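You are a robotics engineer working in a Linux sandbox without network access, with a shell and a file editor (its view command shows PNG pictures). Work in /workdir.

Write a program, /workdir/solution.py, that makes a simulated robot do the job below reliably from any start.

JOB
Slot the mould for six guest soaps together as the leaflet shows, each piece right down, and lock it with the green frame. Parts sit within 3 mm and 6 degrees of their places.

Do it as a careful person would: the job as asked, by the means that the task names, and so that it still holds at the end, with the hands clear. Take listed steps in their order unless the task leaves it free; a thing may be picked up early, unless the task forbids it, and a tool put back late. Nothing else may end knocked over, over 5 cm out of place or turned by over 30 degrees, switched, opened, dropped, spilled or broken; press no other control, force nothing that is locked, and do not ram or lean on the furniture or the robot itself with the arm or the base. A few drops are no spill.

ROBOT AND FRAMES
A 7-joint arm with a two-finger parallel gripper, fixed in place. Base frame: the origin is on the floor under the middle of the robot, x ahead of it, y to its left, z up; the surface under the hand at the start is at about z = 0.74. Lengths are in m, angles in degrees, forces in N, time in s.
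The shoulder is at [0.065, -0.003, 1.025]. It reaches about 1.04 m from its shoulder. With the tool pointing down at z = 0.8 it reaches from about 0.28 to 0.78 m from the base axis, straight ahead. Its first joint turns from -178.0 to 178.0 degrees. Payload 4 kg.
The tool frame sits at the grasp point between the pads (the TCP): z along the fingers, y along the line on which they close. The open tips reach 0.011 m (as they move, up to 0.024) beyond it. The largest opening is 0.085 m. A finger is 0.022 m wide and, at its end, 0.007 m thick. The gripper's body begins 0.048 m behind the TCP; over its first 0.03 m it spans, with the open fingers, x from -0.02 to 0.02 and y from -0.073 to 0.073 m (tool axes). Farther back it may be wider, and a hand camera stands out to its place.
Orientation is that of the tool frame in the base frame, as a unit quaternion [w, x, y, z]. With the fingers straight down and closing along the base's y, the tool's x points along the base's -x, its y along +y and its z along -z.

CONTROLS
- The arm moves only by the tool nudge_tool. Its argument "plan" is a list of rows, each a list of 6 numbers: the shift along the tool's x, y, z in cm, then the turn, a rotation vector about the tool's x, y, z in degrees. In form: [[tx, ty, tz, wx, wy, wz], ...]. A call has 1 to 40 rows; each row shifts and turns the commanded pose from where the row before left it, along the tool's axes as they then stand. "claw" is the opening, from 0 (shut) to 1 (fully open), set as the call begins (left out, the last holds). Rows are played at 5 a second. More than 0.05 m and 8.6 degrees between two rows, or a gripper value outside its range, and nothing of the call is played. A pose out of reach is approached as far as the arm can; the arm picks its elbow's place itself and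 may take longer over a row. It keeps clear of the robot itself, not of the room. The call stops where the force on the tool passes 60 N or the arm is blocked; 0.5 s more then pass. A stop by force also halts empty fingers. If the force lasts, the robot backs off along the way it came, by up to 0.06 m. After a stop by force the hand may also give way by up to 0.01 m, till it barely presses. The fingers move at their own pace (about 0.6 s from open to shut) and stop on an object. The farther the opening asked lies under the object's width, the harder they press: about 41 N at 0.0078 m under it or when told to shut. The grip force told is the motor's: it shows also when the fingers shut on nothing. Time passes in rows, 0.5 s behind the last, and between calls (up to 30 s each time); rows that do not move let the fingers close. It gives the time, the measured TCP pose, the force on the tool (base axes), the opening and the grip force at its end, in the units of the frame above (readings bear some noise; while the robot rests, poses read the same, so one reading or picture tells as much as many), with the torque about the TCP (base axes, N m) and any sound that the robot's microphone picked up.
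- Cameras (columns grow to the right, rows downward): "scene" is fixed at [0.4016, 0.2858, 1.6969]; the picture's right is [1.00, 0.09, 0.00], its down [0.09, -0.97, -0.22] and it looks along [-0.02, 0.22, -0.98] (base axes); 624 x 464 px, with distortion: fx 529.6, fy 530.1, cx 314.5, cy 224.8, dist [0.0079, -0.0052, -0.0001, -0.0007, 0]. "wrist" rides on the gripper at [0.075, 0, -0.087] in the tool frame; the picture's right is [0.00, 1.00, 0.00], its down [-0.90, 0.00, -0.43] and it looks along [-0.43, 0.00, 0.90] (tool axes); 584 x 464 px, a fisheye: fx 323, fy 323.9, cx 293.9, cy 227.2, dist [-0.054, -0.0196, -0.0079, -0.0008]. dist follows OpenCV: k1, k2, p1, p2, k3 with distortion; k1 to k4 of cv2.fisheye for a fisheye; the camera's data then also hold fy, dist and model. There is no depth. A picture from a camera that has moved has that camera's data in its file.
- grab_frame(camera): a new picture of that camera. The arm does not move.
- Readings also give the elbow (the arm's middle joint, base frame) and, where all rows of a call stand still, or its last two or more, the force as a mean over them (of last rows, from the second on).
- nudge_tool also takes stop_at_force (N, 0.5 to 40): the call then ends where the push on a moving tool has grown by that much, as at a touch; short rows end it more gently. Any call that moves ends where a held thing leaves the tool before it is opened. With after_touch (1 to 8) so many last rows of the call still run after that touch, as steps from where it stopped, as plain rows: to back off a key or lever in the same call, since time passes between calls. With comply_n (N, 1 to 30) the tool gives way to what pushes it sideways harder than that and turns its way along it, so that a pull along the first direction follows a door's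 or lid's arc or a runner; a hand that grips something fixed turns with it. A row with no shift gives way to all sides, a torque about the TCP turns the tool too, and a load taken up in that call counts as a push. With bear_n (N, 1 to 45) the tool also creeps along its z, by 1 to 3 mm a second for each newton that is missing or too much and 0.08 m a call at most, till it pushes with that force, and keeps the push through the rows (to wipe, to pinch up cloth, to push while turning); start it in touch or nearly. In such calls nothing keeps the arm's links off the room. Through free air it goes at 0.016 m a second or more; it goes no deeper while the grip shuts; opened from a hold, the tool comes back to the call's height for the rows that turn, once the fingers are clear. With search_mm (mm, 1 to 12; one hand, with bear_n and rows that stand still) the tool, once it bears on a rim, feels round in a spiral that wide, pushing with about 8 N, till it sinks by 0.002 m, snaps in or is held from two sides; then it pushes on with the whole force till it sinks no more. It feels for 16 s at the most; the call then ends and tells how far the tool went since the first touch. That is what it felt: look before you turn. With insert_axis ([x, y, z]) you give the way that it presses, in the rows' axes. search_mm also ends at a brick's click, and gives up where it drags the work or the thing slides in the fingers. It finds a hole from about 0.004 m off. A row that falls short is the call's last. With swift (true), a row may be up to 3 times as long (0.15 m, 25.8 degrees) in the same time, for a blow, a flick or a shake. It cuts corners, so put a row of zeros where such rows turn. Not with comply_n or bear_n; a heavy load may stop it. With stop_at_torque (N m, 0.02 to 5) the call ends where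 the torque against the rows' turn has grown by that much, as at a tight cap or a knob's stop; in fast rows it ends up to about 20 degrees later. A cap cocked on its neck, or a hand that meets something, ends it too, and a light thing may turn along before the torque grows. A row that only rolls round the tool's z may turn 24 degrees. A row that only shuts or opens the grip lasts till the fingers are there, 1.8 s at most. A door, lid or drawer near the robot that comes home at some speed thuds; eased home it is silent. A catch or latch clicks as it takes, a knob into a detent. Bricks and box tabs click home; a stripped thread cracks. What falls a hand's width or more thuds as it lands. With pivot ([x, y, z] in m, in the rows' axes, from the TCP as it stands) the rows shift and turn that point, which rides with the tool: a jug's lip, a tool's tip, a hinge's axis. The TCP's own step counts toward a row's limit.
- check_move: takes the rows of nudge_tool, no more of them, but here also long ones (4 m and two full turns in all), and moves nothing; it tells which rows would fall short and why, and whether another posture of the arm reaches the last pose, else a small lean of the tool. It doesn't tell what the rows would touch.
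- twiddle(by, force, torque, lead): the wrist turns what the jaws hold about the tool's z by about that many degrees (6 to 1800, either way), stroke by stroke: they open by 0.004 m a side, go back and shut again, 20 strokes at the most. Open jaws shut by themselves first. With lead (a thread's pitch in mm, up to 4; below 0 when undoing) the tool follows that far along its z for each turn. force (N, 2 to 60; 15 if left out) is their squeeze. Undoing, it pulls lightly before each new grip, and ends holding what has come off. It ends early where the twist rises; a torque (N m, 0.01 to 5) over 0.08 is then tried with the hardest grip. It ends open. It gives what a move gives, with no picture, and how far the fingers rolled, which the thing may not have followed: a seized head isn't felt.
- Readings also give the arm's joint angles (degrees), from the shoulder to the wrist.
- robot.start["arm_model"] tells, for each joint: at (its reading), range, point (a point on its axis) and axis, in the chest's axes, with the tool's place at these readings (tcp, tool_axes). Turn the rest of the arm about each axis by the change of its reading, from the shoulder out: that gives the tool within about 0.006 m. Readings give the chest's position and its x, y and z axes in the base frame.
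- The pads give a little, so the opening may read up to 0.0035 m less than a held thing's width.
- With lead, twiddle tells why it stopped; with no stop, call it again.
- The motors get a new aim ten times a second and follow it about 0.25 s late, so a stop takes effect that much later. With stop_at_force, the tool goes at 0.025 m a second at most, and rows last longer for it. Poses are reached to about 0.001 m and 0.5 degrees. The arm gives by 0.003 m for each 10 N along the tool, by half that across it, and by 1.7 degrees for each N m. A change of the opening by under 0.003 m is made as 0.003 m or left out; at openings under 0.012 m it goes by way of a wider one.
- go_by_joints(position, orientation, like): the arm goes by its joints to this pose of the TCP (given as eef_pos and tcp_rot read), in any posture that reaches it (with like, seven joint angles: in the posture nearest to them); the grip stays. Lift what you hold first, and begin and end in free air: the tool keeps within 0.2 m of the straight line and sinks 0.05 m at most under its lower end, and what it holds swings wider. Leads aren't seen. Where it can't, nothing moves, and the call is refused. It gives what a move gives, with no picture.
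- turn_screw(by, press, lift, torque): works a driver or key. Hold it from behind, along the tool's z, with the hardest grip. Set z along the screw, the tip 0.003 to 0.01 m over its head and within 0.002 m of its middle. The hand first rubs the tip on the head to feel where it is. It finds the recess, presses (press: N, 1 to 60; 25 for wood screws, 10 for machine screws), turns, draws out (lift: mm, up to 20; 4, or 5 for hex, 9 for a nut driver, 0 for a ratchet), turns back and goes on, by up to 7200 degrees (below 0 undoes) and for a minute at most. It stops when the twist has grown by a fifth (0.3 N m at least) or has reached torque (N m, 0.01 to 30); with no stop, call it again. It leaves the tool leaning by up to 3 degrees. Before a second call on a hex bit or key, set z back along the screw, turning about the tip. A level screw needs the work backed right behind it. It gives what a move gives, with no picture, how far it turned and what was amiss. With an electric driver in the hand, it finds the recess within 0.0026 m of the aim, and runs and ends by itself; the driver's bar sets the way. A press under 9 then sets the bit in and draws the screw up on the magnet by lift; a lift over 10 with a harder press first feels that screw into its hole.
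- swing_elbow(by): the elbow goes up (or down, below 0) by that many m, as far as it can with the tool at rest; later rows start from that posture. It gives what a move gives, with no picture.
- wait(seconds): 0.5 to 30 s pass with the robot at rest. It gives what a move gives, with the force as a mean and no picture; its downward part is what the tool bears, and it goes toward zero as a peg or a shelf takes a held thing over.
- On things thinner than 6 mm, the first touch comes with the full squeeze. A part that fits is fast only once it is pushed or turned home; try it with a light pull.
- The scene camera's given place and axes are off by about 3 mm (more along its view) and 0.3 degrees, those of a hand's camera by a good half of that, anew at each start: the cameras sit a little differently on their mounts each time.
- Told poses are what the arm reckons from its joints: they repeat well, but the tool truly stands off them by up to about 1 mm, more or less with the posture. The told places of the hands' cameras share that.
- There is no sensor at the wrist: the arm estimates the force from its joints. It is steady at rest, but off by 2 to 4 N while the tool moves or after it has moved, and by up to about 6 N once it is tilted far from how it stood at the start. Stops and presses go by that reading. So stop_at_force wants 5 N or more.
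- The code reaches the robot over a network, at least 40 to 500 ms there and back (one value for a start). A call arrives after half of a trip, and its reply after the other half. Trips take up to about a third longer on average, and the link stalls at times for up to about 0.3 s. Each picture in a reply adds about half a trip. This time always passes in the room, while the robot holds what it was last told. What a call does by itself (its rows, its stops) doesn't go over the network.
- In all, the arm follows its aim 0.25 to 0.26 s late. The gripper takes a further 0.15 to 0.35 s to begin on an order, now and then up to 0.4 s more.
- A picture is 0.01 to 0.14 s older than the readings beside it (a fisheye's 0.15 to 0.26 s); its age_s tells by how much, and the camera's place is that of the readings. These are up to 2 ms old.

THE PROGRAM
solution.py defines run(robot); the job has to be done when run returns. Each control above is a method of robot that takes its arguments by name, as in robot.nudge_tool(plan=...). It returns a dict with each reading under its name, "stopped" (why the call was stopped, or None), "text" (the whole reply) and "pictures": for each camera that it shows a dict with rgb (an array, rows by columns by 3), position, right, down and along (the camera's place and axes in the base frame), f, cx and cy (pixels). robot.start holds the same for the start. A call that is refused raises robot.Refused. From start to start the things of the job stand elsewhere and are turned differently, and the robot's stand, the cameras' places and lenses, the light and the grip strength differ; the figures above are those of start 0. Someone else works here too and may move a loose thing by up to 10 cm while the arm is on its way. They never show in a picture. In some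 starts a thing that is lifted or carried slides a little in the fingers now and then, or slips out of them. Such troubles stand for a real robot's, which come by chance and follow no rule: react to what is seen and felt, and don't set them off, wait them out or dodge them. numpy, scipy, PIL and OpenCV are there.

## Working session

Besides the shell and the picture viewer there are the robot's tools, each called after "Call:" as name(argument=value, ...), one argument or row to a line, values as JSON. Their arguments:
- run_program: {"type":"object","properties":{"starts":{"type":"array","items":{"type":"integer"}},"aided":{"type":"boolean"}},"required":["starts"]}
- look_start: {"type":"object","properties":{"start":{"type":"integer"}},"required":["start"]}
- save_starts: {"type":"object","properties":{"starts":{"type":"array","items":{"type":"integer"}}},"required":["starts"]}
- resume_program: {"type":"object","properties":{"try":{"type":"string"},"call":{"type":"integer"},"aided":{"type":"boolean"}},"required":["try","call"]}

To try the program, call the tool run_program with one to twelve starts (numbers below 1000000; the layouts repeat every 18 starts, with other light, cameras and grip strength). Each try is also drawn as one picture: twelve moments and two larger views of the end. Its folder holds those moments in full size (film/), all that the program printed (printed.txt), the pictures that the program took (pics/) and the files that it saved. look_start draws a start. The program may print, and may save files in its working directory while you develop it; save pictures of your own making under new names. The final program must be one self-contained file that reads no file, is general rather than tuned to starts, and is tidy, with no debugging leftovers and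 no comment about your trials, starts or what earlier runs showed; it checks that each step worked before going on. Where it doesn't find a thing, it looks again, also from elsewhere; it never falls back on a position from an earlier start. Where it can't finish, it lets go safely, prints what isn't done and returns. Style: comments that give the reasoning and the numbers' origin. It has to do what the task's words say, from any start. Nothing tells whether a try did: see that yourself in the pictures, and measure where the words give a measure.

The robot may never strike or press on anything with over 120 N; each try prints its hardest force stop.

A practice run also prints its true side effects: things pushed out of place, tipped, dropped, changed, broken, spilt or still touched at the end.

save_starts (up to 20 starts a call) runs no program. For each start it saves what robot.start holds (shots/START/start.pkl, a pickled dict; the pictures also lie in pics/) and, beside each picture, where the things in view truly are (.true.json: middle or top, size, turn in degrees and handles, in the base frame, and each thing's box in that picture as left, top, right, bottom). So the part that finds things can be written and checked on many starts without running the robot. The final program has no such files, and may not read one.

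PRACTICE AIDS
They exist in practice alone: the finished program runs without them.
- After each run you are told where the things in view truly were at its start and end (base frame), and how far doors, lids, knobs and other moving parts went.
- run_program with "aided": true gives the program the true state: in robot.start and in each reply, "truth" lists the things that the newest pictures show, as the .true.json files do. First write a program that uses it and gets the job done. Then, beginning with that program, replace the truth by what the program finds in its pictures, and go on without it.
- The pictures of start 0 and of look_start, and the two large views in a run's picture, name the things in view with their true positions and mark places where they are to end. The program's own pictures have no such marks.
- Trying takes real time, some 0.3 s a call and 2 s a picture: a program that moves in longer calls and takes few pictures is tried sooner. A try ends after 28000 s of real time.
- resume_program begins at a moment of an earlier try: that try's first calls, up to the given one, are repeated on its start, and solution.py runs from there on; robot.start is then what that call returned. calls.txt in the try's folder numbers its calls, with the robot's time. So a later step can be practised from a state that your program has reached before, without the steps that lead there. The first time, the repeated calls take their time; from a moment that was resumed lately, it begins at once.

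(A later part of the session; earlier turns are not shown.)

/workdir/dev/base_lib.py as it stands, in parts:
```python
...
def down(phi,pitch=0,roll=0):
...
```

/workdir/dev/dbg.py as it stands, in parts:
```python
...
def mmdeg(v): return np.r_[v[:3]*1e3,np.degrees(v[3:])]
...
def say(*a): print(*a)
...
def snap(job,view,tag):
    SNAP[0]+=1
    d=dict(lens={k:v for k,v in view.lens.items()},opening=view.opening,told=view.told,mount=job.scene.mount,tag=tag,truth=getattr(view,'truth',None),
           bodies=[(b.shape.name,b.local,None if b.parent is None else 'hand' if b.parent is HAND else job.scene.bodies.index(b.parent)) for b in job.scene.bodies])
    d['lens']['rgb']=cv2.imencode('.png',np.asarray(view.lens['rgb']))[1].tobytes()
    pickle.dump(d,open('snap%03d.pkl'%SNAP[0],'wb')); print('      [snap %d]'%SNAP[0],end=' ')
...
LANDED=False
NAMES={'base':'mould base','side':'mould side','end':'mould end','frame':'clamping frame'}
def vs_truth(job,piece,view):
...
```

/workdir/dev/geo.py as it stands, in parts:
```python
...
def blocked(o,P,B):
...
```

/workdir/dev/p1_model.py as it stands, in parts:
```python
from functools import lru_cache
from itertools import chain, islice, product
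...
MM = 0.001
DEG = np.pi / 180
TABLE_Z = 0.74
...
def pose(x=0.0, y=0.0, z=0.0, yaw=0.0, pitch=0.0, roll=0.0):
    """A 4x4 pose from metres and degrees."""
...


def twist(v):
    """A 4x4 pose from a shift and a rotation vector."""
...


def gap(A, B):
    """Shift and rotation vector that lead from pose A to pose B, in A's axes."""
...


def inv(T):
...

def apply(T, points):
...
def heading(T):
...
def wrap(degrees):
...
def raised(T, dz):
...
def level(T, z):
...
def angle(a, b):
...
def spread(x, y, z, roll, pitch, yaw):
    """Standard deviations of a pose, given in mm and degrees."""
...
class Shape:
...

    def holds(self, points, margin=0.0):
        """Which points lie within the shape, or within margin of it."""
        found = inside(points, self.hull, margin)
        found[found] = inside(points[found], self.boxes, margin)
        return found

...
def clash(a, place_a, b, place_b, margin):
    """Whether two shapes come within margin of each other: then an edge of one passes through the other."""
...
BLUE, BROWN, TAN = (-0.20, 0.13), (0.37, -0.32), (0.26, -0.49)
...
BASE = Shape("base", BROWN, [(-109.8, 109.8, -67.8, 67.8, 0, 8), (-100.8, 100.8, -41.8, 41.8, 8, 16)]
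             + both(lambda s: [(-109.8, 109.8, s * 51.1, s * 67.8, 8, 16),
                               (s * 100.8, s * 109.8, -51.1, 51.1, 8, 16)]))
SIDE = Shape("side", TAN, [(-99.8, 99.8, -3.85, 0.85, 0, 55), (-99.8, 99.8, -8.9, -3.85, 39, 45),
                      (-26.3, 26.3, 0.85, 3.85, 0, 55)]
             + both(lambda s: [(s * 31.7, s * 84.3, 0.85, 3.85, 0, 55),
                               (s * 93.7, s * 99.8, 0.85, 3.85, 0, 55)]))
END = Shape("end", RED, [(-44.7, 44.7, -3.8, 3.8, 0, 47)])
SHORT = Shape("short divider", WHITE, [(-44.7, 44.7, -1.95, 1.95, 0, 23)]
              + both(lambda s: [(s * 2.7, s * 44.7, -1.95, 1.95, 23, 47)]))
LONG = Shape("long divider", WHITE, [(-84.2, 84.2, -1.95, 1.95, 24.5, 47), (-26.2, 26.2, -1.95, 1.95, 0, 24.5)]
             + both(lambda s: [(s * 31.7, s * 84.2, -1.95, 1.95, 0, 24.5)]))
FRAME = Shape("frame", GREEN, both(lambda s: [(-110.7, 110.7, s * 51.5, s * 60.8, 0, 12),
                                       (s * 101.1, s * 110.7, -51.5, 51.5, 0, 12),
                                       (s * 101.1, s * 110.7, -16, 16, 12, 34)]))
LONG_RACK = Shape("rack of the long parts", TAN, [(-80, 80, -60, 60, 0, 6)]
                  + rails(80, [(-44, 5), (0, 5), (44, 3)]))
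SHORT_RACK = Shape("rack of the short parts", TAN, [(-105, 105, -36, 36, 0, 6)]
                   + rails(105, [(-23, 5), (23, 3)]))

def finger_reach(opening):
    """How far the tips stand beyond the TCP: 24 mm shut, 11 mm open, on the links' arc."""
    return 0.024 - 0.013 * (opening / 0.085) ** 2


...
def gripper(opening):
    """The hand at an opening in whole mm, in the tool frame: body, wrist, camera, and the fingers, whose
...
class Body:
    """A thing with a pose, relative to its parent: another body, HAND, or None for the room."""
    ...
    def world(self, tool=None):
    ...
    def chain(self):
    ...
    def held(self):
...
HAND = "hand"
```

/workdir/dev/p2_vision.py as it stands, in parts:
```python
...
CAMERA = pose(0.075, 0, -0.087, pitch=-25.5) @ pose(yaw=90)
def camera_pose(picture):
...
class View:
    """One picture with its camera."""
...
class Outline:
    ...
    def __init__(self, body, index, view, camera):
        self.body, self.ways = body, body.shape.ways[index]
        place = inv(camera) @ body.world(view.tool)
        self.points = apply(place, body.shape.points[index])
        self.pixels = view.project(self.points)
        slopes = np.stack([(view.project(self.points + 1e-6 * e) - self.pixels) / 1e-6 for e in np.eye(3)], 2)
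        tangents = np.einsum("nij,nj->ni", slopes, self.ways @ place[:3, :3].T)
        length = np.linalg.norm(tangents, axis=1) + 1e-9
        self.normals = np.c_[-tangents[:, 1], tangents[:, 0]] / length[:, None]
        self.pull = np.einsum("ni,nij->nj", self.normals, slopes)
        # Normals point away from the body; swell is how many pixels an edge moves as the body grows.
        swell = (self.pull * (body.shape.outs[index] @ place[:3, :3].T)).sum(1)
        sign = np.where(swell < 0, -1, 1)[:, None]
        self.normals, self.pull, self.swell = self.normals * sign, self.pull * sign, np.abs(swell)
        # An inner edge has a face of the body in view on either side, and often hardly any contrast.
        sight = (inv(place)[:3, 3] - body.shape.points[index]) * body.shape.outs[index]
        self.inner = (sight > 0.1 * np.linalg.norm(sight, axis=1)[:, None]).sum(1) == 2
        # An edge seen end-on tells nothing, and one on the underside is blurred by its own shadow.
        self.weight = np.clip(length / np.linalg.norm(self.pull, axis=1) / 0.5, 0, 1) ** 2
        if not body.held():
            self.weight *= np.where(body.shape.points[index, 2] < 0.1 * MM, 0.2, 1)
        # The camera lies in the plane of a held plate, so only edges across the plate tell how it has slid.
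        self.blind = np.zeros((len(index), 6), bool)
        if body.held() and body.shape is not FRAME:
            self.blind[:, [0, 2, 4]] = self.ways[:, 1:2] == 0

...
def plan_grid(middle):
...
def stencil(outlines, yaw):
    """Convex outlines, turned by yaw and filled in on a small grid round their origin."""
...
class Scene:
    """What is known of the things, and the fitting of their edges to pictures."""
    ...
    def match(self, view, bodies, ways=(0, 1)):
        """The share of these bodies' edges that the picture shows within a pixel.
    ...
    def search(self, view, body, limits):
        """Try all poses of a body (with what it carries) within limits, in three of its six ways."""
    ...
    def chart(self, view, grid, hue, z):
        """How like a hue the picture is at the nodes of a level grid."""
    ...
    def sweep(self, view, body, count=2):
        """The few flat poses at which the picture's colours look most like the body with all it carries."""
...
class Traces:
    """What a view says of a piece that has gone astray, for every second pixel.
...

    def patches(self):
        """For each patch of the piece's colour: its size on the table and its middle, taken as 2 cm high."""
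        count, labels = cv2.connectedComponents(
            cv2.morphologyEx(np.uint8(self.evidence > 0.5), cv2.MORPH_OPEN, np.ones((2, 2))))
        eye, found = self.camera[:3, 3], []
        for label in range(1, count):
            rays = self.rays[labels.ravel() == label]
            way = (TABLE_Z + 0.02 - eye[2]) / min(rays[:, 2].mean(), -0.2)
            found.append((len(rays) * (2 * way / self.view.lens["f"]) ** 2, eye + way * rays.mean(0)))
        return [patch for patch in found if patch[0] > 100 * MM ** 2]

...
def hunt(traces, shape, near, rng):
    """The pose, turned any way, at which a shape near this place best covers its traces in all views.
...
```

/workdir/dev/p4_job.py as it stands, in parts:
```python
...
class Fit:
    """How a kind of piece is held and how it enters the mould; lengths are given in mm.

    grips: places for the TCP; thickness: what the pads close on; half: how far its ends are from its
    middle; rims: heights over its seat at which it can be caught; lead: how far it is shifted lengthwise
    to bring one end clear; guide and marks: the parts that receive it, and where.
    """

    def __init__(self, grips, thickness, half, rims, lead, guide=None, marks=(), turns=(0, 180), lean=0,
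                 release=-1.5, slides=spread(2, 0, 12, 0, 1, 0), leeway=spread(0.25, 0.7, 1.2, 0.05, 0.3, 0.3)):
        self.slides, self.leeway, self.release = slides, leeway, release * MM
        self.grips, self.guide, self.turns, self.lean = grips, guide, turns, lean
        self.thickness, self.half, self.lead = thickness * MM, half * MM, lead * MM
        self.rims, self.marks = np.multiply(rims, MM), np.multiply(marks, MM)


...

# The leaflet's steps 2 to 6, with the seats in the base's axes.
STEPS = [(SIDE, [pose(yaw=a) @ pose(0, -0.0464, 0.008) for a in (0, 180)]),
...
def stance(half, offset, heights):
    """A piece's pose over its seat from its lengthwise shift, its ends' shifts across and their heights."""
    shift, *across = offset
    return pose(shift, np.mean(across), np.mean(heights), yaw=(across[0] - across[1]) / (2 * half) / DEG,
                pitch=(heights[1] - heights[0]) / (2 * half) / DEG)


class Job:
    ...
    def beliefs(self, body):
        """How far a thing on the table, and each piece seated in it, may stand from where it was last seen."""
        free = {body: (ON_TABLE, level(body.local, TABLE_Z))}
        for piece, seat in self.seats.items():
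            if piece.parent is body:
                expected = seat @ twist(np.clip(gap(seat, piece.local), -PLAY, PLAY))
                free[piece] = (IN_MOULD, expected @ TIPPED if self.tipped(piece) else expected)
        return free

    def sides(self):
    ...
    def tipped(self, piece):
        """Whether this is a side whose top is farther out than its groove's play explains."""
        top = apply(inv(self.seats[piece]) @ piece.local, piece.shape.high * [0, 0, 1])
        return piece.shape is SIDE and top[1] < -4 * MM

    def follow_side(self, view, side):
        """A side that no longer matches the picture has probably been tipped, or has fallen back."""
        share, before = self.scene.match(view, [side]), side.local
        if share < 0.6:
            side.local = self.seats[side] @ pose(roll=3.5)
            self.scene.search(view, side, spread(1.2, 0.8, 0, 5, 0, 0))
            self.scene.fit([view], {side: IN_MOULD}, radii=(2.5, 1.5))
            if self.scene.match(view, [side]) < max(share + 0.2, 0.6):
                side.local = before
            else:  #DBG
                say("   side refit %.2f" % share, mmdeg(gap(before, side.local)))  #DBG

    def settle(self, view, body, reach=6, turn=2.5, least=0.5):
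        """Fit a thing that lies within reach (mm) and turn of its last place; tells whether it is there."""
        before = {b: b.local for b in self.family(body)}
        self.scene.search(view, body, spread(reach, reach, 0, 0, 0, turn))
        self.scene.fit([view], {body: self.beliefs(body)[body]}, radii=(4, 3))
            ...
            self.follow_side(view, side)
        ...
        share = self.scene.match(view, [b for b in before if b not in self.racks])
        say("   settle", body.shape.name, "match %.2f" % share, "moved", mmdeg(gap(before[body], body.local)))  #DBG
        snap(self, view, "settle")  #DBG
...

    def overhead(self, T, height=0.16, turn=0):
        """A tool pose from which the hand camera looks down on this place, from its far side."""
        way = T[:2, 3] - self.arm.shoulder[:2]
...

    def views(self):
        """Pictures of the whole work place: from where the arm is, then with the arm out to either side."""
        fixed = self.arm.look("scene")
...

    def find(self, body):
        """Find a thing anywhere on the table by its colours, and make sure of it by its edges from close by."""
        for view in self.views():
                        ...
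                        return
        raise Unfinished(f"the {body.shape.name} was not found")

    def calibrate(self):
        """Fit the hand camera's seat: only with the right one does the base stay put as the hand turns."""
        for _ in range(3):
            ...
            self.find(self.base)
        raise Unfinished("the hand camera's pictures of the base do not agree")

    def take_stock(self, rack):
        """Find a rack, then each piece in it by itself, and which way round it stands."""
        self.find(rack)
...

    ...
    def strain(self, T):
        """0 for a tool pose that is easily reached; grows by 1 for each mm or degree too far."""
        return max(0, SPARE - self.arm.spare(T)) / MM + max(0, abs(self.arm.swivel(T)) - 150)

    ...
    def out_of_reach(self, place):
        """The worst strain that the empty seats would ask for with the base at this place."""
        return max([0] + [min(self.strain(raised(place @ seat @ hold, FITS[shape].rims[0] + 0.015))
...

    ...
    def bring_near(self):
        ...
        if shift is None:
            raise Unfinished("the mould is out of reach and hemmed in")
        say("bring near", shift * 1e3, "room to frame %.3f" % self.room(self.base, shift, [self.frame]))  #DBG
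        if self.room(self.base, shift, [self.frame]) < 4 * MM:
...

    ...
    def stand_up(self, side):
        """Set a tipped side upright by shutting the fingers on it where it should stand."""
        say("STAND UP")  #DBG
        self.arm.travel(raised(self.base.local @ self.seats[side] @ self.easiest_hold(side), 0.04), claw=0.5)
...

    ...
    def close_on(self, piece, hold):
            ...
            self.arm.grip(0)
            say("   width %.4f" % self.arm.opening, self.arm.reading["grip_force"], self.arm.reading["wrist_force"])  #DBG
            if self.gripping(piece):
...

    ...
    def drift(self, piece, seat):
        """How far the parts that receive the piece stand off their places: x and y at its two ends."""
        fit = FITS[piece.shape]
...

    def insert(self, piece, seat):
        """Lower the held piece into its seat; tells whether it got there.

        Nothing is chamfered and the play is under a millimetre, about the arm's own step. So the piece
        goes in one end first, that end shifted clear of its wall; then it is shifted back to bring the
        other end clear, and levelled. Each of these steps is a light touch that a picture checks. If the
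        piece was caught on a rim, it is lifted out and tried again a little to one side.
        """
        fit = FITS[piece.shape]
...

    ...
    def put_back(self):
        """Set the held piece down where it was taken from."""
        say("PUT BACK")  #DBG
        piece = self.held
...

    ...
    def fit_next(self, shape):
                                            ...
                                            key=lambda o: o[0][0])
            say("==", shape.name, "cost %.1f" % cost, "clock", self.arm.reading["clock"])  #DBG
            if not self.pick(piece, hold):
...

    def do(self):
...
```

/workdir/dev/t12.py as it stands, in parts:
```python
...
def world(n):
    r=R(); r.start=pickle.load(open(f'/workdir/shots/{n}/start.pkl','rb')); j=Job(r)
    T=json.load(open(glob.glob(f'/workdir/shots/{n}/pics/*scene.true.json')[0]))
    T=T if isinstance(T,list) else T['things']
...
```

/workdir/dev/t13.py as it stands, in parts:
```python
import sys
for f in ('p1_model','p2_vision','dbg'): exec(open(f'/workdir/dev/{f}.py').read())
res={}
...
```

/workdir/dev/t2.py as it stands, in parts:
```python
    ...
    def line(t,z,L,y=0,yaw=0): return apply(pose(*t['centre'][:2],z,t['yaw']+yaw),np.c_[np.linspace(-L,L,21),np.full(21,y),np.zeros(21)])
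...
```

```bash
cd /workdir; grep -h "width" runs/018_*/printed.txt | awk '{print $2}' | sort | uniq -c | tr '\n' ' '
cat > dev/p3_arm.py <<'EOF'


# ---------------------------------------------------------------- moving

FLIP = pose(roll=180)          # a tool that points down, in the axes of an upright thing
TRAVEL_Z = TABLE_Z + 0.145     # the mould's 63 mm, the 55 mm of a held side, and the 25 mm that it may slide
SWING_Z = TABLE_Z + 0.26       # a move by the joints may sink by 5 cm, and it swings a long piece wide
STILL = [0.0] * 6


class Dropped(Exception):
    """The held piece has left the fingers."""


class Arm:
    """Absolute tool poses on top of nudge_tool, whose rows add up from the last commanded pose."""

    def __init__(self, robot):
        self.robot = robot
        self.reading, self.seen = robot.start, None
        self.aim = self.tool
        self.holding = False
        self.errors = []
        self.camera_at(robot.start["pictures"]["wrist"])
        model = robot.start["arm_model"]
        points = np.array(model["point"])
        self.shoulder = np.array(robot.start["chest position"]) + [points[0, 0], points[0, 1], points[1, 2]]
        self.upper, self.fore = np.linalg.norm(points[[3, 5]] - points[[1, 3]], axis=1)
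        self.hand_length = np.linalg.norm(np.array(model["tcp"]) - points[5])

    @property
    def tool(self):
        """The tool's pose; a hand picture tells its turn ten times finer than the readings do."""
        if self.seen is not None:
            return self.seen
        w, x, y, z = self.reading["tcp_rot"]
        T = pose(*self.reading["eef_pos"])
        T[:3, :3] = Rotation.from_quat([x, y, z, w]).as_matrix()
        return T

    @property
    def opening(self):
        return self.reading["width"]

    @property
    def upthrust(self):
        return self.reading["wrist_force"][2]

    def check_hold(self):
        # The thinnest piece keeps the fingers about 3 mm apart.
        if self.holding and (self.opening < 1.2 * MM or "left the tool" in (self.reading["stopped"] or "")):
            raise Dropped

    def camera_at(self, picture):
        """The hand camera's pose in the frame of the tool's readings.

        Its told pose is off from those by a shift and a turn that stay the same in the room, a millimetre
        and a tenth of a degree or so. The mean over all pictures takes the readings' rounding out of them.
        """
        told, due = camera_pose(picture), self.tool @ CAMERA
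        self.errors.append(np.r_[(due - told)[:3, 3], Rotation.from_matrix((due @ inv(told))[:3, :3]).as_rotvec()])
        error = twist(np.mean(self.errors, axis=0))
        told[:3, :3] = error[:3, :3] @ told[:3, :3]
        return pose(*error[:3, 3]) @ told

    def look(self, camera="wrist"):
        # A picture is up to 0.26 s old and the arm creeps on for a moment, so let it come to rest first.
        self.reading, self.seen = self.robot.wait(seconds=0.5), None
        self.check_hold()
        reply = self.robot.grab_frame(camera=camera)
        picture = reply["pictures"][camera]
        view = View(picture, self.camera_at(picture) if camera == "wrist" else camera_pose(picture), self.opening)
        if view.on_hand and np.abs(mmdeg(gap(self.tool, view.tool))[:3]).max() > 0.5: say("   TOOLDIFF", mmdeg(gap(self.tool, view.tool)))  #DBG
        view.truth = reply.get("truth")  #DBG
        self.seen = view.tool
        return view

    # ------------------------------------------------------------ reach

    def wrist(self, T):
        return apply(T, np.array([0, 0, -self.hand_length])) - self.shoulder

    def spare(self, T):
        """How much longer the arm is than this pose needs."""
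        return self.upper + self.fore - np.linalg.norm(self.wrist(T))

    def swivel(self, T):
        """The last joint's angle at a pose that points down, with the elbow straight up; it ends at 175."""
        x, y, _ = self.wrist(T)
        return wrap(heading(T) - np.arctan2(y, x) / DEG)

    def joints(self, T):
        """The joint angles at any pose, with the elbow straight up and the forearm rolled by 90 at the most."""
        x, y, z = wrist = self.wrist(T)
        upper, fore, bearing = self.upper, self.fore, np.arctan2(y, x) / DEG
        elbow = np.arccos(np.clip((wrist @ wrist - upper ** 2 - fore ** 2) / (2 * upper * fore), -1, 1))
        lift = np.arctan2(np.hypot(x, y), z) - np.arctan2(fore * np.sin(elbow), upper + fore * np.cos(elbow))
        forearm = pose(yaw=bearing, pitch=(lift + elbow) / DEG)
        roll, bend, spin = Rotation.from_matrix((inv(forearm) @ T)[:3, :3]).as_euler("ZYZ", degrees=True)
        if abs(roll) > 90:
            roll, bend, spin = wrap(roll + 180), -bend, spin + 180
        return [float(a) for a in (bearing, lift / DEG, 0, elbow / DEG, -roll, bend, wrap(180 - spin))]

    def within_reach(self, T):
        """The pose, drawn in towards the shoulder as far as it must be to leave the elbow a little bent."""
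        wrist = self.wrist(T)
        most = np.sqrt(max((self.upper + self.fore - 0.008) ** 2 - wrist[2] ** 2, 0.01))
        return pose(*(wrist[:2] * min(0, most / np.hypot(*wrist[:2]) - 1))) @ T

    def aloft(self, T):
        return self.within_reach(raised(T, max(0, SWING_Z - T[2, 3])))

    def manages(self, T):
        """Whether the arm can come down to a pose from aloft with 7 degrees or more left in every joint,
        and without the wrist coming straight, where it would spin round."""
        if self.spare(T) < 0.01:
            return False
        low, high = self.joints(T), self.joints(self.aloft(T))
        return (low[5] * high[5] > 0 and abs(low[4] - high[4]) < 60 and abs(low[6] - high[6]) < 60
                and all(j[3] < 138 and 12 < abs(j[5]) < 110 and abs(j[6]) < 160 for j in (low, high)))

    # ------------------------------------------------------------ moves

    def play(self, rows, **options):
        """Play rows; tells whether they ran to their end."""
        for first in range(0, len(rows), 40):
            plan = rows[first:first + 40]
            self.reading, self.seen = self.robot.nudge_tool(plan=plan, **options), None
            if self.reading.get("sound") or "heard" in self.reading["text"]: say("   SOUND", self.reading.get("sound"), [l for l in self.reading["text"].split("\n") if "heard" in l or "sound" in l])  #DBG
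            path = [self.aim]
            for row in plan:
                start, way = path[-1], np.r_[np.divide(row[:3], 100), np.multiply(row[3:], DEG)]
                path += [start @ twist(way * share) for share in (0.25, 0.5, 0.75, 1)]
            self.aim = path[-1]
            done = not self.reading["stopped"] and "out of reach" not in self.reading["text"]
            if not done:
                say("   stopped:", (self.reading["stopped"] or "")[:70], self.reading["wrist_force"], [l for l in self.reading["text"].split("\n") if "reach" in l], self.reading["joint angles"])  #DBG
                # After a touch the commanded pose stays on the rows' line, as far along as the tool got.
                misses = [np.linalg.norm(gap(T, self.tool) * [1, 1, 1, 0.1, 0.1, 0.1]) for T in path]
                self.aim = path[np.argmin(misses)] if min(misses) < 3 * MM else self.tool
            self.check_hold()
            if not done:
                return False
        return True

    def move(self, *poses, step=0.04, turn=7.0, **options):
        """Go through these poses in straight lines, by at most step and turn a row."""
        rows, here = [], self.aim
        for goal in poses:
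            start, way = here, gap(here, goal)
            count = int(max(1, np.ceil(np.linalg.norm(way[:3]) / step),
                            np.ceil(np.linalg.norm(way[3:]) / DEG / turn)))
            for k in range(1, count + 1):
                there = start @ twist(way * k / count)
                row = gap(here, there)
                rows.append([float(v) for v in np.r_[row[:3] * 100, row[3:] / DEG]])
                here = there
        return self.play(rows + [STILL], **options)

    def grip(self, opening):
        self.holding = False
        self.play([STILL], claw=claw(opening))

    def trim(self):
        """In free air, learn from where the tool landed.

        The arm lands in steps of about a millimetre, so only half of a small miss is taken for real.
        """
        miss = gap(self.aim, self.tool)
        small = np.linalg.norm(miss[:3]) < 1.3 * MM and np.linalg.norm(miss[3:]) < 0.7 * DEG
        self.aim = self.aim @ twist(miss * (0.5 if small else 1))

    def swing(self, goal):
        """Go by the joints to a pose in free air; tells whether the arm got there with its elbow up."""
        try:
            self.reading, self.seen = self.robot.go_by_joints(
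                position=goal[:3, 3].tolist(), like=self.joints(goal),
                orientation=np.roll(Rotation.from_matrix(goal[:3, :3]).as_quat(), 1).tolist()), None
        except self.robot.Refused:
            say("   swing refused", np.array(self.joints(goal)))  #DBG
            return False
        self.aim = self.tool
        say("   swung", np.array(self.joints(goal)).round(), self.reading["joint angles"], self.reading["clock"], self.reading["stopped"])  #DBG
        self.check_hold()
        angles = self.reading["joint angles"]
        return np.linalg.norm(gap(goal, self.tool)[:3]) < 0.01 and abs(angles[2]) < 30

    def straighten(self):
        """Bring the arm into its plain posture, in which every joint has room on both sides."""
        x, y, _ = self.wrist(self.tool)
        return any(self.swing(pose(*self.shoulder[:2], TABLE_Z + 0.33, yaw=np.arctan2(y, x) / DEG + aside)
                              @ pose(x=radius, yaw=90) @ FLIP)
                   for aside, radius in ((0, 0.45), (0, 0.38), (20, 0.45), (-20, 0.45), (0, 0.52)))

    def reach_round(self, goal, **options):
        """Up, round by the joints, and down. Straight lines between poses that lean far would wind the wrist up."""
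        self.move(self.aloft(self.aim), **options)
        if not (self.swing(self.aloft(goal)) or self.straighten() and self.swing(self.aloft(goal))):
            return False
        done = self.move(goal, step=0.02)
        self.trim()
        return done

    def travel(self, goal, pivot=np.eye(4), **options):
        """Up, across and down to a pose, turning the way round that keeps the last joint off its end.

        The pivot, a pose in the tool frame, goes across in a straight line.
        """
        if angle(self.aim[:3, 2], [0, 0, -1]) > 28 and self.reach_round(self.within_reach(goal), **options):
            return True
        here = self.aim
        height = max(TRAVEL_Z, here[2, 3], goal[2, 3])
        first, last = raised(here, height - here[2, 3]) @ pivot, raised(goal, height - goal[2, 3]) @ pivot
        swivel, joint = self.swivel(here), self.reading["joint angles"][6]
        if abs(swivel - joint) > 180:
            swivel += 360 * np.sign(joint - swivel)
        orbit = wrap(heading(goal) - self.swivel(goal) - heading(here) + self.swivel(here))
        turn = self.swivel(goal) - swivel + orbit
        lean = Rotation.from_matrix((inv(pose(yaw=turn) @ here) @ goal)[:3, :3]).as_rotvec()
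        count = int(max(1, np.ceil(np.linalg.norm(last[:3, 3] - first[:3, 3]) / 0.03), np.ceil(abs(turn) / 6.5)))
        poses = []
        for share in np.linspace(0, 1, count + 1):
            T = pose(yaw=turn * share) @ here @ twist(np.r_[0, 0, 0, lean * share]) @ pivot
            T[:3, 3] = first[:3, 3] + share * (last[:3, 3] - first[:3, 3])
            poses.append(self.within_reach(T @ inv(pivot)))
        done = self.move(*poses, self.within_reach(goal), step=0.04, turn=8.0, **options)
        self.trim()
        return done
EOF
python3 - <<'EOF'
import re
p='/workdir/dev/p1_model.py'; s=open(p).read()
s=s.replace('''def finger_reach(opening):''','''def claw(opening):
    return float(np.clip(opening / 0.085, 0, 1))


def finger_reach(opening):''')
s=s.replace("0.024 - 0.013 * (opening / 0.085) ** 2","0.024 - 0.013 * claw(opening) ** 2")
s=s.replace("from functools import lru_cache","from collections import namedtuple\nfrom functools import lru_cache")
s=s.replace('''    def holds(self, points, margin=0.0):''','''    def lowest(self, place):
        return apply(place, self.corners)[..., 2].min()

    def holds(self, points, margin=0.0):''')
open(p,'w').write(s)
p='/workdir/dev/p2_vision.py'; s=open(p).read()
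s=s.replace('''            self.weight *= np.where(body.shape.points[index, 2] < 0.1 * MM, 0.2, 1)''','''            heights = apply(body.world(), body.shape.points[index])[:, 2] - body.shape.lowest(body.world())
            self.weight *= np.where(heights < 1.5 * MM, 0.2, 1)''')
s=s.replace('''    def patches(self):
        """For each patch of the piece's colour: its size on the table and its middle, taken as 2 cm high."""''','''    def patches(self, shape):
        """The middles of the patches that may be this shape, largest first; they are taken as 2 cm high."""''')
s=s.replace('''        return [patch for patch in found if patch[0] > 100 * MM ** 2]''','''        most = 3 * np.sort(shape.high - shape.low)[1:].prod()
        return [middle for size, middle in sorted(found, key=lambda f: -f[0]) if 100 * MM ** 2 < size < most]''')
open(p,'w').write(s)
EOF
```

```text
      1 0.0       1 10]       3 17]       4 19]       2 21]       1 23]       2 28]       1 30]       1 32]       1 38]       1 40]       2 42]       1 46]       1 48]       2 52]       1 56]       1 58]       2 62]       1 66]       1 68]       2 72]       1 76]       1 78]       1 86]       3 8]       1 99] 
```

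```bash
cd /workdir; grep -ho "width 0.[0-9]*" runs/018_*/printed.txt | sort | uniq -c | tr '\n' ' '
cat > dev/p4_place.py <<'EOF'


# ---------------------------------------------------------------- the work place

# The leaflet's steps 2 to 6, with the seats in the base's axes.
STEPS = [(SIDE, [pose(yaw=a) @ pose(0, -0.0464, 0.008) for a in (0, 180)]),
         (END, [pose(x, 0, 0.016, yaw=90) for x in (0.089, -0.089)]),
         (SHORT, [pose(x, 0, 0.016, yaw=90) for x in (0.029, -0.029)]),
         (LONG, [pose(z=0.016)]),
         (FRAME, [pose(z=0.053)])]
ORDER = [shape for shape, _ in STEPS]

ON_TABLE = spread(5, 5, 0.4, 0.1, 0.1, 3)
IN_RACK = spread(3, 3, 0.5, 0.5, 0.1, 1)
IN_MOULD = spread(0.3, 0.5, 0.15, 0.7, 0.1, 0.4)
PLAY = spread(1.2, 1.5, 0, 0, 0, 1.5)
SLACK = spread(0.15, 0.15, 0.15, 0.02, 0.02, 0.02)     # between the told places of two hand pictures
TIPPED = pose(z=0.0005, roll=7)       # a side pushed past its balance rests so on its groove's outer rim


class Unfinished(Exception):
    """The job cannot go on."""


def within(A, B, limits):
    return (np.abs(gap(A, B)) < limits).all()


class Workplace:
    """Where everything is, and the looking that keeps this true.

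    A piece is in stock (at its home: a rack, or the table for the frame), held, seated, missing (not
    seen since it fell or was moved) or a stray (seen, but lying anyhow).
    """

    def __init__(self, robot):
        self.arm, self.scene = Arm(robot), Scene()
        self.rng = np.random.default_rng(0)
        origin = pose(z=TABLE_Z)
        self.base, self.frame = Body(BASE, origin), Body(FRAME, origin)
        long_rack, short_rack = self.racks = [Body(LONG_RACK, origin), Body(SHORT_RACK, origin)]
        self.pieces = [Body(shape, pose(0, y, 0.006), long_rack)
                       for shape, y in ((SIDE, 0), (SIDE, -0.044), (LONG, 0.044))]
        self.pieces += [Body(shape, pose(x, y, 0.006), short_rack)
                        for shape, y in ((END, -0.023), (SHORT, 0.023)) for x in (0.061, -0.061)]
        self.pieces.append(self.frame)
        self.scene.bodies = [self.base] + self.racks + self.pieces
        self.homes, self.seats, self.missing, self.strays = {}, {}, [], []

    def family(self, body):
        return [b for b in self.scene.bodies if body in b.chain()]

    def sides(self):
        return [piece for piece in self.seats if piece.shape is SIDE]

    def free_seats(self, shape):
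        """The empty seats for a kind of piece, each way round that it fits: a side's grooves face inwards."""
        taken = [seat[:3, 3] for piece, seat in self.seats.items() if piece.shape is shape]
        return [[seat @ pose(yaw=turn) for turn in ((0,) if shape is SIDE else (0, 180))]
                for seat in STEPS[ORDER.index(shape)][1] if all(np.linalg.norm(seat[:3, 3] - t) > 0.01 for t in taken)]

    def tipped(self, piece):
        """Whether this is a side whose top is farther out than its groove's play explains."""
        top = apply(inv(self.seats[piece]) @ piece.local, piece.shape.high * [0, 0, 1])
        return piece.shape is SIDE and top[1] < -4 * MM

    def sits(self, piece, seat):
        """Whether a piece is right down in a seat: within the job's 3 mm, less what a picture may err by."""
        off = inv(self.base.local @ seat) @ piece.world()
        rise = (apply(off, piece.shape.points) - piece.shape.points)[:, 2].max()
        return rise < 2.3 * MM and within(np.eye(4), off, spread(3, 3, 3, 10, 3, 3))

    def beliefs(self, body):
        """How far a thing on the table, and each piece seated in it, may stand from where it was last seen."""
        free = {body: (ON_TABLE, level(body.local, TABLE_Z))}
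        for piece, seat in self.seats.items():
            if piece.parent is body:
                expected = seat @ twist(np.clip(gap(seat, piece.local), -PLAY, PLAY))
                free[piece] = (IN_MOULD, expected @ TIPPED if self.tipped(piece) else expected)
        return free

    def follow_side(self, view, side):
        """A side that no longer matches the picture has probably been tipped, or has fallen back."""
        share, before = self.scene.match(view, [side]), side.local
        if share < 0.6:
            side.local = self.seats[side] @ pose(roll=3.5)
            self.scene.search(view, side, spread(1.2, 0.8, 0, 5, 0, 0))
            self.scene.fit([view], {side: IN_MOULD}, radii=(2.5, 1.5))
            if self.scene.match(view, [side]) < max(share + 0.2, 0.6):
                side.local = before
            else:  #DBG
                say("   side refit %.2f" % share, mmdeg(gap(before, side.local)))  #DBG

    def settle(self, view, body, reach=6, turn=2.5, least=0.5):
        """Fit a thing that lies within reach (mm) and turn of its last place; tells whether it is there."""
        before = {b: b.local for b in self.family(body)}
        self.scene.search(view, body, spread(reach, reach, 0, 0, 0, turn))
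        self.scene.fit([view], {body: self.beliefs(body)[body]}, radii=(4, 3))
        for side in self.sides() if body is self.base else ():
            self.follow_side(view, side)
        self.scene.fit([view], self.beliefs(body), radii=(2.5, 2, 1.5, 1.5))
        # A rack's own edges are faint, so it is judged by what stands in it.
        share = self.scene.match(view, [b for b in before if b not in self.racks])
        say("   settle", body.shape.name, "match %.2f" % share, "moved", mmdeg(gap(before[body], body.local)))  #DBG
        snap(self, view, "settle")  #DBG
        # The base may be in its place although pieces have been knocked out of it.
        there = share >= least or body is self.base and self.scene.match(view, [body]) >= 0.6
        if not there:
            for b, local in before.items():
                b.local = local
        return there

    def overhead(self, T, height=0.16, turn=0):
        """A tool pose from which the hand camera looks down on this place, from its far side."""
        x, y = T[:2, 3] - self.arm.shoulder[:2]
        return self.arm.within_reach(pose(*T[:2, 3], TABLE_Z + height, yaw=np.arctan2(y, x) / DEG + turn) @ FLIP)

    def look_round(self, T, height=0.16):
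        """Pictures of a place from three sides."""
        views = []
        for turn in (-90, 0, 90):
            self.arm.travel(self.overhead(T, height, turn))
            views.append(self.arm.look())
        return views

    def survey(self):
        """Pictures of the whole work place: from where the arm is, then with the arm out to either side."""
        fixed = self.arm.look("scene")
        yield fixed
        eye, along = fixed.told[:3, 3], fixed.told[:3, 2]
        x, y, _ = eye + along * (TABLE_Z - eye[2]) / along[2] - self.arm.shoulder
        for aside in (-30, 30, 0):
            self.arm.travel(pose(*self.arm.shoulder[:2], TABLE_Z + 0.28, yaw=np.arctan2(y, x) / DEG + aside)
                            @ pose(x=0.45, pitch=-25) @ FLIP)
            yield from (self.arm.look("scene"), self.arm.look())

    def in_range(self, point):
        return 0.25 < np.linalg.norm(point[:2] - self.arm.shoulder[:2]) < 0.85

    def find(self, body):
        """Find a thing anywhere on the table by its colours, and make sure of it by its edges from close by."""
        for view in self.survey():
            for score, place in self.scene.sweep(view, body):
                say("   sweep", body.shape.name, "%.2f" % score, place[:2, 3], "%.0f" % heading(place))  #DBG
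                if score > 0.2 and self.in_range(place[:3, 3]):
                    body.local = place
                    self.arm.travel(self.overhead(place))
                    if self.settle(self.arm.look(), body, reach=14, turn=5):
                        self.homes[body] = body.local
                        return
        raise Unfinished(f"the {body.shape.name} was not found")

    def calibrate(self):
        """Fit the hand camera's seat: only with the right one does the base stay put as the hand turns."""
        for _ in range(3):
            self.scene.mount = np.zeros(6)
            self.find(self.base)
            views = self.look_round(self.base.local, 0.14)
            if self.settle(views[1], self.base):
                self.scene.fit(views, self.beliefs(self.base), radii=(7, 5, 4, 3, 2, 1.5, 1.5),
                               mount=spread(2, 2, 2, 0.2, 0.2, 0.2), slack=SLACK)
                say("mount", mmdeg(self.scene.mount), [round(self.scene.match(v, [self.base]), 2) for v in views])  #DBG
                if min(self.scene.match(view, [self.base]) for view in views) > 0.6:
                    return
        raise Unfinished("the hand camera's pictures of the base do not agree")

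    def take_stock(self, rack):
        """Find a rack, then each piece in it by itself, and which way round it stands."""
        self.find(rack)
        view = self.arm.look()
        for piece in self.family(rack)[1:]:
            place, tries = piece.world(), []
            piece.parent = None
            for turn in (0, 180) if piece.shape is SIDE else (0,):
                piece.local = place @ pose(yaw=turn)
                self.scene.search(view, piece, spread(6, 2, 0, 0, 0, 0.7))
                self.scene.fit([view], {piece: IN_RACK})
                tries.append((self.scene.match(view, [piece]), piece.local))
            share, piece.local = max(tries, key=lambda t: t[0])
            self.homes[piece] = level(piece.local, place[2, 3]) if share > 0.5 else place
            say("   stock", piece.shape.name, [round(t[0], 2) for t in tries], mmdeg(gap(place, piece.local)), vs_truth(self, piece, view))  #DBG
        snap(self, view, "stock")  #DBG

    def audit(self, views, fresh=None):
        """Check the mould in these pictures; a piece that is not right down in its seat counts as missing."""
        if not self.settle(views[1], self.base, least=0.4):
            self.find(self.base)
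            views = self.look_round(self.base.local)
        free = self.beliefs(self.base)
        if fresh is not None:
            free[fresh] = (spread(2, 2, 3, 2, 2, 1), self.seats[fresh])
        self.scene.fit(views, free, radii=(6, 4, 3, 2, 1.5, 1.5), slack=SLACK)
        if fresh is not None: say("CHECK", fresh.shape.name, mmdeg(gap(self.seats[fresh], fresh.local)), vs_truth(self, fresh, views[1]))  #DBG
        say("AUDIT", np.array([max(self.scene.match(v, [p]) for v in views) for p in self.seats]), "lean", np.array([mmdeg(gap(self.seats[p], p.local))[3] for p in self.sides()]))  #DBG
        for v in views: snap(self, v, "check")  #DBG
        for piece in [p for p, seat in self.seats.items()
                      if not self.sits(p, seat) or max(self.scene.match(view, [p]) for view in views) < 0.4]:
            self.lose(piece)

    # ------------------------------------------------------------ pieces that have gone astray

    def lose(self, piece):
        """Strike a piece from the scene; the search for it begins at its last place."""
        say("LOSE", piece.shape.name)  #DBG
        piece.local, piece.parent = piece.world(self.arm.tool), None
        self.scene.bodies.remove(piece)
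        self.seats.pop(piece, None)
        self.strays = [p for p in self.strays if p is not piece]
        self.missing.append(piece)

    def make_out(self, piece, guesses, views):
        """Fit a piece's edges from these poses, each turned over in all ways; tells whether it is there."""
        shape, tries = piece.shape, []
        middle = pose(z=shape.boxes[:, 1, 2].min() / 2 if shape is FRAME else shape.middle[2])
        self.scene.bodies.append(piece)
        for guess, yaw, roll in product(guesses, (0, 180), (0, 180)):
            piece.local = guess @ middle @ pose(yaw=yaw, roll=roll) @ inv(middle)
            self.scene.fit(views, {piece: spread(6, 6, 6, 6, 6, 6)}, radii=(8, 6, 4, 3, 2, 1.5, 1.5))
            shares = [self.scene.match(view, [piece], (0, 1) if shape is FRAME else (0, 2)) for view in views]
            # One picture may be blocked. A piece that looks the same either way up is taken as upright.
            tries.append((np.average(np.sort(shares), weights=(0.3, 1, 1)) + 0.03 * piece.local[2, 2], piece.local))
        share, piece.local = max(tries, key=lambda t: t[0])
        say("   make out", shape.name, np.array([t[0] for t in tries]), describe(piece), vs_truth(self, piece, views[1]))  #DBG
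        for v in views: snap(self, v, "stray")  #DBG
        if share < 0.55:
            self.scene.bodies.remove(piece)
        return share >= 0.55

    def locate(self, piece):
        """Look for a missing piece at its last place, then at the patches of its colour near and far."""
        shape, last, searched = piece.shape, piece.local, []
        near = [apply(last, shape.middle)]
        far = (patch for view in self.survey() if view.on_hand
               for patch in Traces(self.scene, view, shape.hue).patches(shape))
        leads = (lead for lead in chain(near, far)
                 if self.in_range(lead) and all(np.linalg.norm((lead - s)[:2]) > 0.04 for s in searched))
        for lead in islice(leads, 10):
            searched.append(lead)
            views = self.look_round(pose(*lead), 0.17)
            if len(searched) == 1 and self.make_out(piece, [last], views):
                return
            traces = [Traces(self.scene, view, shape.hue) for view in views]
            patches = traces[1].patches(shape)
            say("   patches", lead[:2], np.array(patches)[:, :2].round(3).tolist() if patches else None)  #DBG
            near += patches
            for patch in [p for p in patches if np.linalg.norm((p - lead)[:2]) < 0.1][:3]:
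                if self.make_out(piece, [hunt(traces, shape, patch, self.rng) for _ in range(2)], views):
                    return
        raise Unfinished(f"a {shape.name} has gone astray and was not found")

    def recover(self, piece):
        """Find a missing piece, and tell whether it is seated, in stock, or a stray."""
        self.locate(piece)
        self.missing.remove(piece)
        seat = next((s for s in chain(*self.free_seats(piece.shape)) if self.sits(piece, s)), None)
        if piece is self.frame and within(level(piece.local, TABLE_Z), piece.local, spread(1, 1, 2, 2, 2, 1)):
            self.homes[piece] = piece.local
        elif seat is not None:
            self.seats[piece] = seat
            piece.local, piece.parent = inv(self.base.local) @ piece.local, self.base
        elif not any(within(self.homes[piece] @ pose(yaw=turn), piece.local, spread(20, 3, 2.5, 12, 2, 3))
                     for turn in (0, 180)):
            self.strays.append(piece)
        say("RECOVERED", piece.shape.name, "seated" if piece in self.seats else "stray" if piece in self.strays else "stock")  #DBG
EOF
cat > dev/p5_plan.py <<'EOF'


# ---------------------------------------------------------------- planning

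OPEN = 0.026          # leaves 6 mm round the thickest grip and still fits into a cell of the mould
SPARE = 0.014         # of the arm's length is kept in hand, so that the elbow never locks straight
GAP = 1.5 * MM        # between the hand and other things: the errors of arm and camera together
OVERHANG = 0.02       # takes a finger under a plate's edge, and leaves the plate's middle on the shelf


class Fit:
    """How a kind of piece is held and how it enters the mould; lengths are given in mm.

    grips: places for the TCP; thickness: what the pads close on; half: how far its ends are from its
    middle; rims: heights over its seat at which it can be caught; lead: how far it is shifted lengthwise
    to bring one end clear; guide and marks: the parts that receive it, and where; lean: the hand's best
    lean; release: the height at which it is let go; leeway: how exactly it sits between the pads.
    """

    def __init__(self, grips, thickness, half, rims, lead, guide=None, marks=(), lean=0, release=-1.5,
                 leeway=spread(0.25, 0.7, 1.2, 0.05, 0.3, 0.3)):
        self.grips, self.guide, self.lean, self.leeway = grips, guide, lean, leeway
        self.thickness, self.half, self.lead, self.release = np.multiply([thickness, half, lead, release], MM)
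        self.rims, self.marks = np.multiply(rims, MM), np.multiply(marks, MM)


GROOVES = [(44.7, 0, 47), (-44.7, 0, 47)]
FITS = {
    # The pads span the side's ledge.
    SIDE: Fit([pose(0, -0.0025, 0.053)], 12.8, 99.8, [8], 1.5),
    # These two slide the last bit by themselves, since pressing them askew would lever the light sides out.
    END: Fit([pose(z=0.045)], 7.6, 44.7, [47], 0.45, SIDE, GROOVES, release=2.5),
    SHORT: Fit([pose(z=0.045)], 3.9, 44.7, [47], 0.45, SIDE, GROOVES, release=2.5),
    # With the hand leaning, its camera sees past the long divider to the slots under it.
    LONG: Fit([pose(z=0.045)], 3.9, 84.2, [47, 23], 1.2, SHORT, [(29, 0, 35), (-29, 0, 35)], lean=15),
    # Held by a tab, so high that the inner finger stays above the mould's end. It fits round the mould,
    # so it is shifted the other way.
    FRAME: Fit([pose(s * 0.1059, 0, 0.037, yaw=90) for s in (1, -1)], 9.6, 101.1, [10], -1.2, SIDE,
               [(x, y, 10) for x in (100, -100) for y in (50, -50)], leeway=spread(1.5, 0.7, 2, 2, 2, 0.7)),
}


def holds(shape, most=15):
    """Tool poses on an upright piece, with their lean: leaning about the closing line lends the arm reach."""
    return [(grip @ pose(yaw=turn, pitch=lean) @ FLIP, lean) for grip in FITS[shape].grips
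            for turn in (0, 180) for lean in (0, 5, -5, 10, -10, 15, -15) if abs(lean) <= most]


# A way to take a stray. Its tool poses, in the piece's axes: where the open fingers go, where they shut,
# and where they are once the pads have squared the piece up.
Grasp = namedtuple("Grasp", "cost entry shut squared opening width")


def stations(shape):
    count = int(shape.high[0] / 0.02) - 1
    return np.arange(-count, count + 1) * 0.02


@lru_cache(maxsize=None)
def face_grasps(shape, edge=0):
    """Grasps on a plate's faces, over its top edge (0) or its bottom edge (180).

    The hand is too bulky to come in level at a plate that lies flat. So it may come in askew, with one
    finger 3 mm under the edge, and scoop the edge up before it shuts.
    """
    if shape is FRAME:
        return [Grasp(abs(lean) / 5, hold, hold, hold, OPEN, FITS[shape].thickness) for hold, lean in holds(shape)]
    width, rim = FITS[shape].thickness, pose(z=shape.middle[2], pitch=edge) @ pose(z=shape.middle[2])
    styles = [(0, OPEN, 0), (0, width + 0.008, 2)] + [(skew, 0.03, abs(skew) / 10) for skew in (15, -15, 30, -30)]
    grasps = []
    for along, lean, turn in product(stations(shape), (0, 20, -20, 40, -40, 55, -55), (0, 180)):
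        line, tool = rim @ pose(x=along, pitch=lean), pose(yaw=turn) @ FLIP
        for (skew, opening, cost), depth in product(styles, (0.024, 0.016, 0.013)):
            back = finger_reach(opening) - depth
            squared = entry = line @ pose(0, shape.middle[1], back) @ tool
            if skew:
                aside = np.sign(skew) * (shape.high[1] + 0.003 - opening / 2)
                entry = line @ pose(roll=skew) @ pose(0, aside, back) @ tool
            grasps.append(Grasp(cost + abs(along) * 100 + abs(lean) / 10 + (0.024 - depth) * 500,
                                entry, pose(y=-0.5 * MM * skew) @ entry, squared, opening, width))
    return grasps


@lru_cache(maxsize=None)
def edge_grasps(shape):
    """Grasps across a plate that lies on one face, with the finger tips about flush with that face."""
    _, half, width = shape.high
    grasps = []
    for along, face, turn, room, short in product(stations(shape), (0, 180), (0, 180), (14, 7), (0, 1)):
        hold = (pose(along, 0, width / 2, yaw=face, roll=-90)
                @ pose(z=finger_reach(width) - half + short * MM, yaw=turn) @ FLIP)
        grasps.append(Grasp(abs(along) * 100 + 3 * short - room / 5, hold, hold, hold, width + room * MM, width))
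    return grasps


def lying(shape, face, slant=0):
    """A plate on one face, its top edge on the y axis, its bottom edge towards -x and raised by slant."""
    T = pose(pitch=90 + slant) @ pose(z=-shape.high[2], yaw=90 + face)
    return raised(T, shape.high[1])


class Planner(Workplace):
    """Choices of grips and places, by reach and by room for the hand."""

    def strain(self, T):
        """0 for a tool pose that is easily reached; grows by 1 for each mm or degree too far."""
        return max(0, SPARE - self.arm.spare(T)) / MM + max(0, abs(self.arm.swivel(T)) - 150)

    def seat_strain(self, shape, place, hold):
        return self.strain(raised(place @ hold, FITS[shape].rims[0] + 0.015))

    def plan(self, shape):
        """The piece of a kind, the hold on it and the seat that strain the arm least and turn the hand least."""
        options = []
        stock = [piece for piece in self.pieces if piece.shape is shape and piece not in self.seats]
        for piece, (hold, lean), seat in product(stock, holds(shape), chain(*self.free_seats(shape))):
            start, end = raised(piece.world() @ hold, 0.04), self.base.local @ seat
            swivel = self.arm.swivel(start)
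            cost = (5 * (self.strain(start) + self.seat_strain(shape, end, hold)) + abs(lean - FITS[shape].lean)
                    + 0.01 * (abs(swivel - self.arm.swivel(end @ hold)) + abs(swivel)))
            options.append((cost, piece, hold, seat))
        say("==", shape.name, "cost %.1f" % min(o[0] for o in options), "clock", self.arm.reading["clock"])  #DBG
        return min(options, key=lambda o: o[0])[1:]

    def easiest_hold(self, piece):
        def cost(hold, lean):
            above = raised(piece.world() @ hold, 0.04)
            return 5 * self.strain(above) + abs(lean) + 0.01 * abs(self.arm.swivel(above))
        return min(holds(piece.shape), key=lambda h: cost(*h))[0]

    def out_of_reach(self, place):
        """The worst strain that the empty seats would ask for with the base at this place."""
        return max([0] + [min(self.seat_strain(shape, place @ ways[0], hold) for hold, _ in holds(shape, most=10))
                          for shape in ORDER for ways in self.free_seats(shape)])

    def others(self, body):
        return [b for b in self.scene.bodies if body not in b.chain()]

    def room(self, shape, place, others):
        """The least gap in plan between a shape at this place and other things."""
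        points, gaps = apply(place, shape.points[::4]), [np.inf]
        for other in others:
            there = apply(inv(other.world()), points)
            gaps.append(np.maximum(other.shape.low - there, there - other.shape.high)[:, :2].max(1).min())
        return min(gaps)

    def nearer_way(self):
        """The base's places half way along and at the end of the shortest free shift into reach."""
        x, y = self.arm.shoulder[:2] - self.base.local[:2, 3]
        fixed = [b for b in self.others(self.base) if b is not self.frame]
        for length, aside in product(np.arange(0.005, 0.2, 0.005), (0, 12, -12, 25, -25, 40, -40, 55, -55)):
            shift = pose(yaw=np.arctan2(y, x) / DEG + aside)[:3, 0] * length
            way = [pose(*shift * share) @ self.base.local for share in (0.5, 1)]
            if min(self.room(BASE, place, fixed) for place in way) > 4 * MM and self.out_of_reach(way[1]) == 0:
                return way
        raise Unfinished("the mould is out of reach and hemmed in")

    # ------------------------------------------------------------ ways back for a stray

    def clear(self, shape, place, others):
        return not any(clash(shape, place, other.shape, other.world(), GAP) for other in others)

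    def hand_fits(self, T, opening, others, backs=(0,)):
        """Whether the hand is clear of the table and of other things; the tips alone may touch."""
        hand = gripper(round(opening / MM))
        return (hand.lowest(T @ pose(z=-GAP)) > TABLE_Z + GAP - 0.3 * MM
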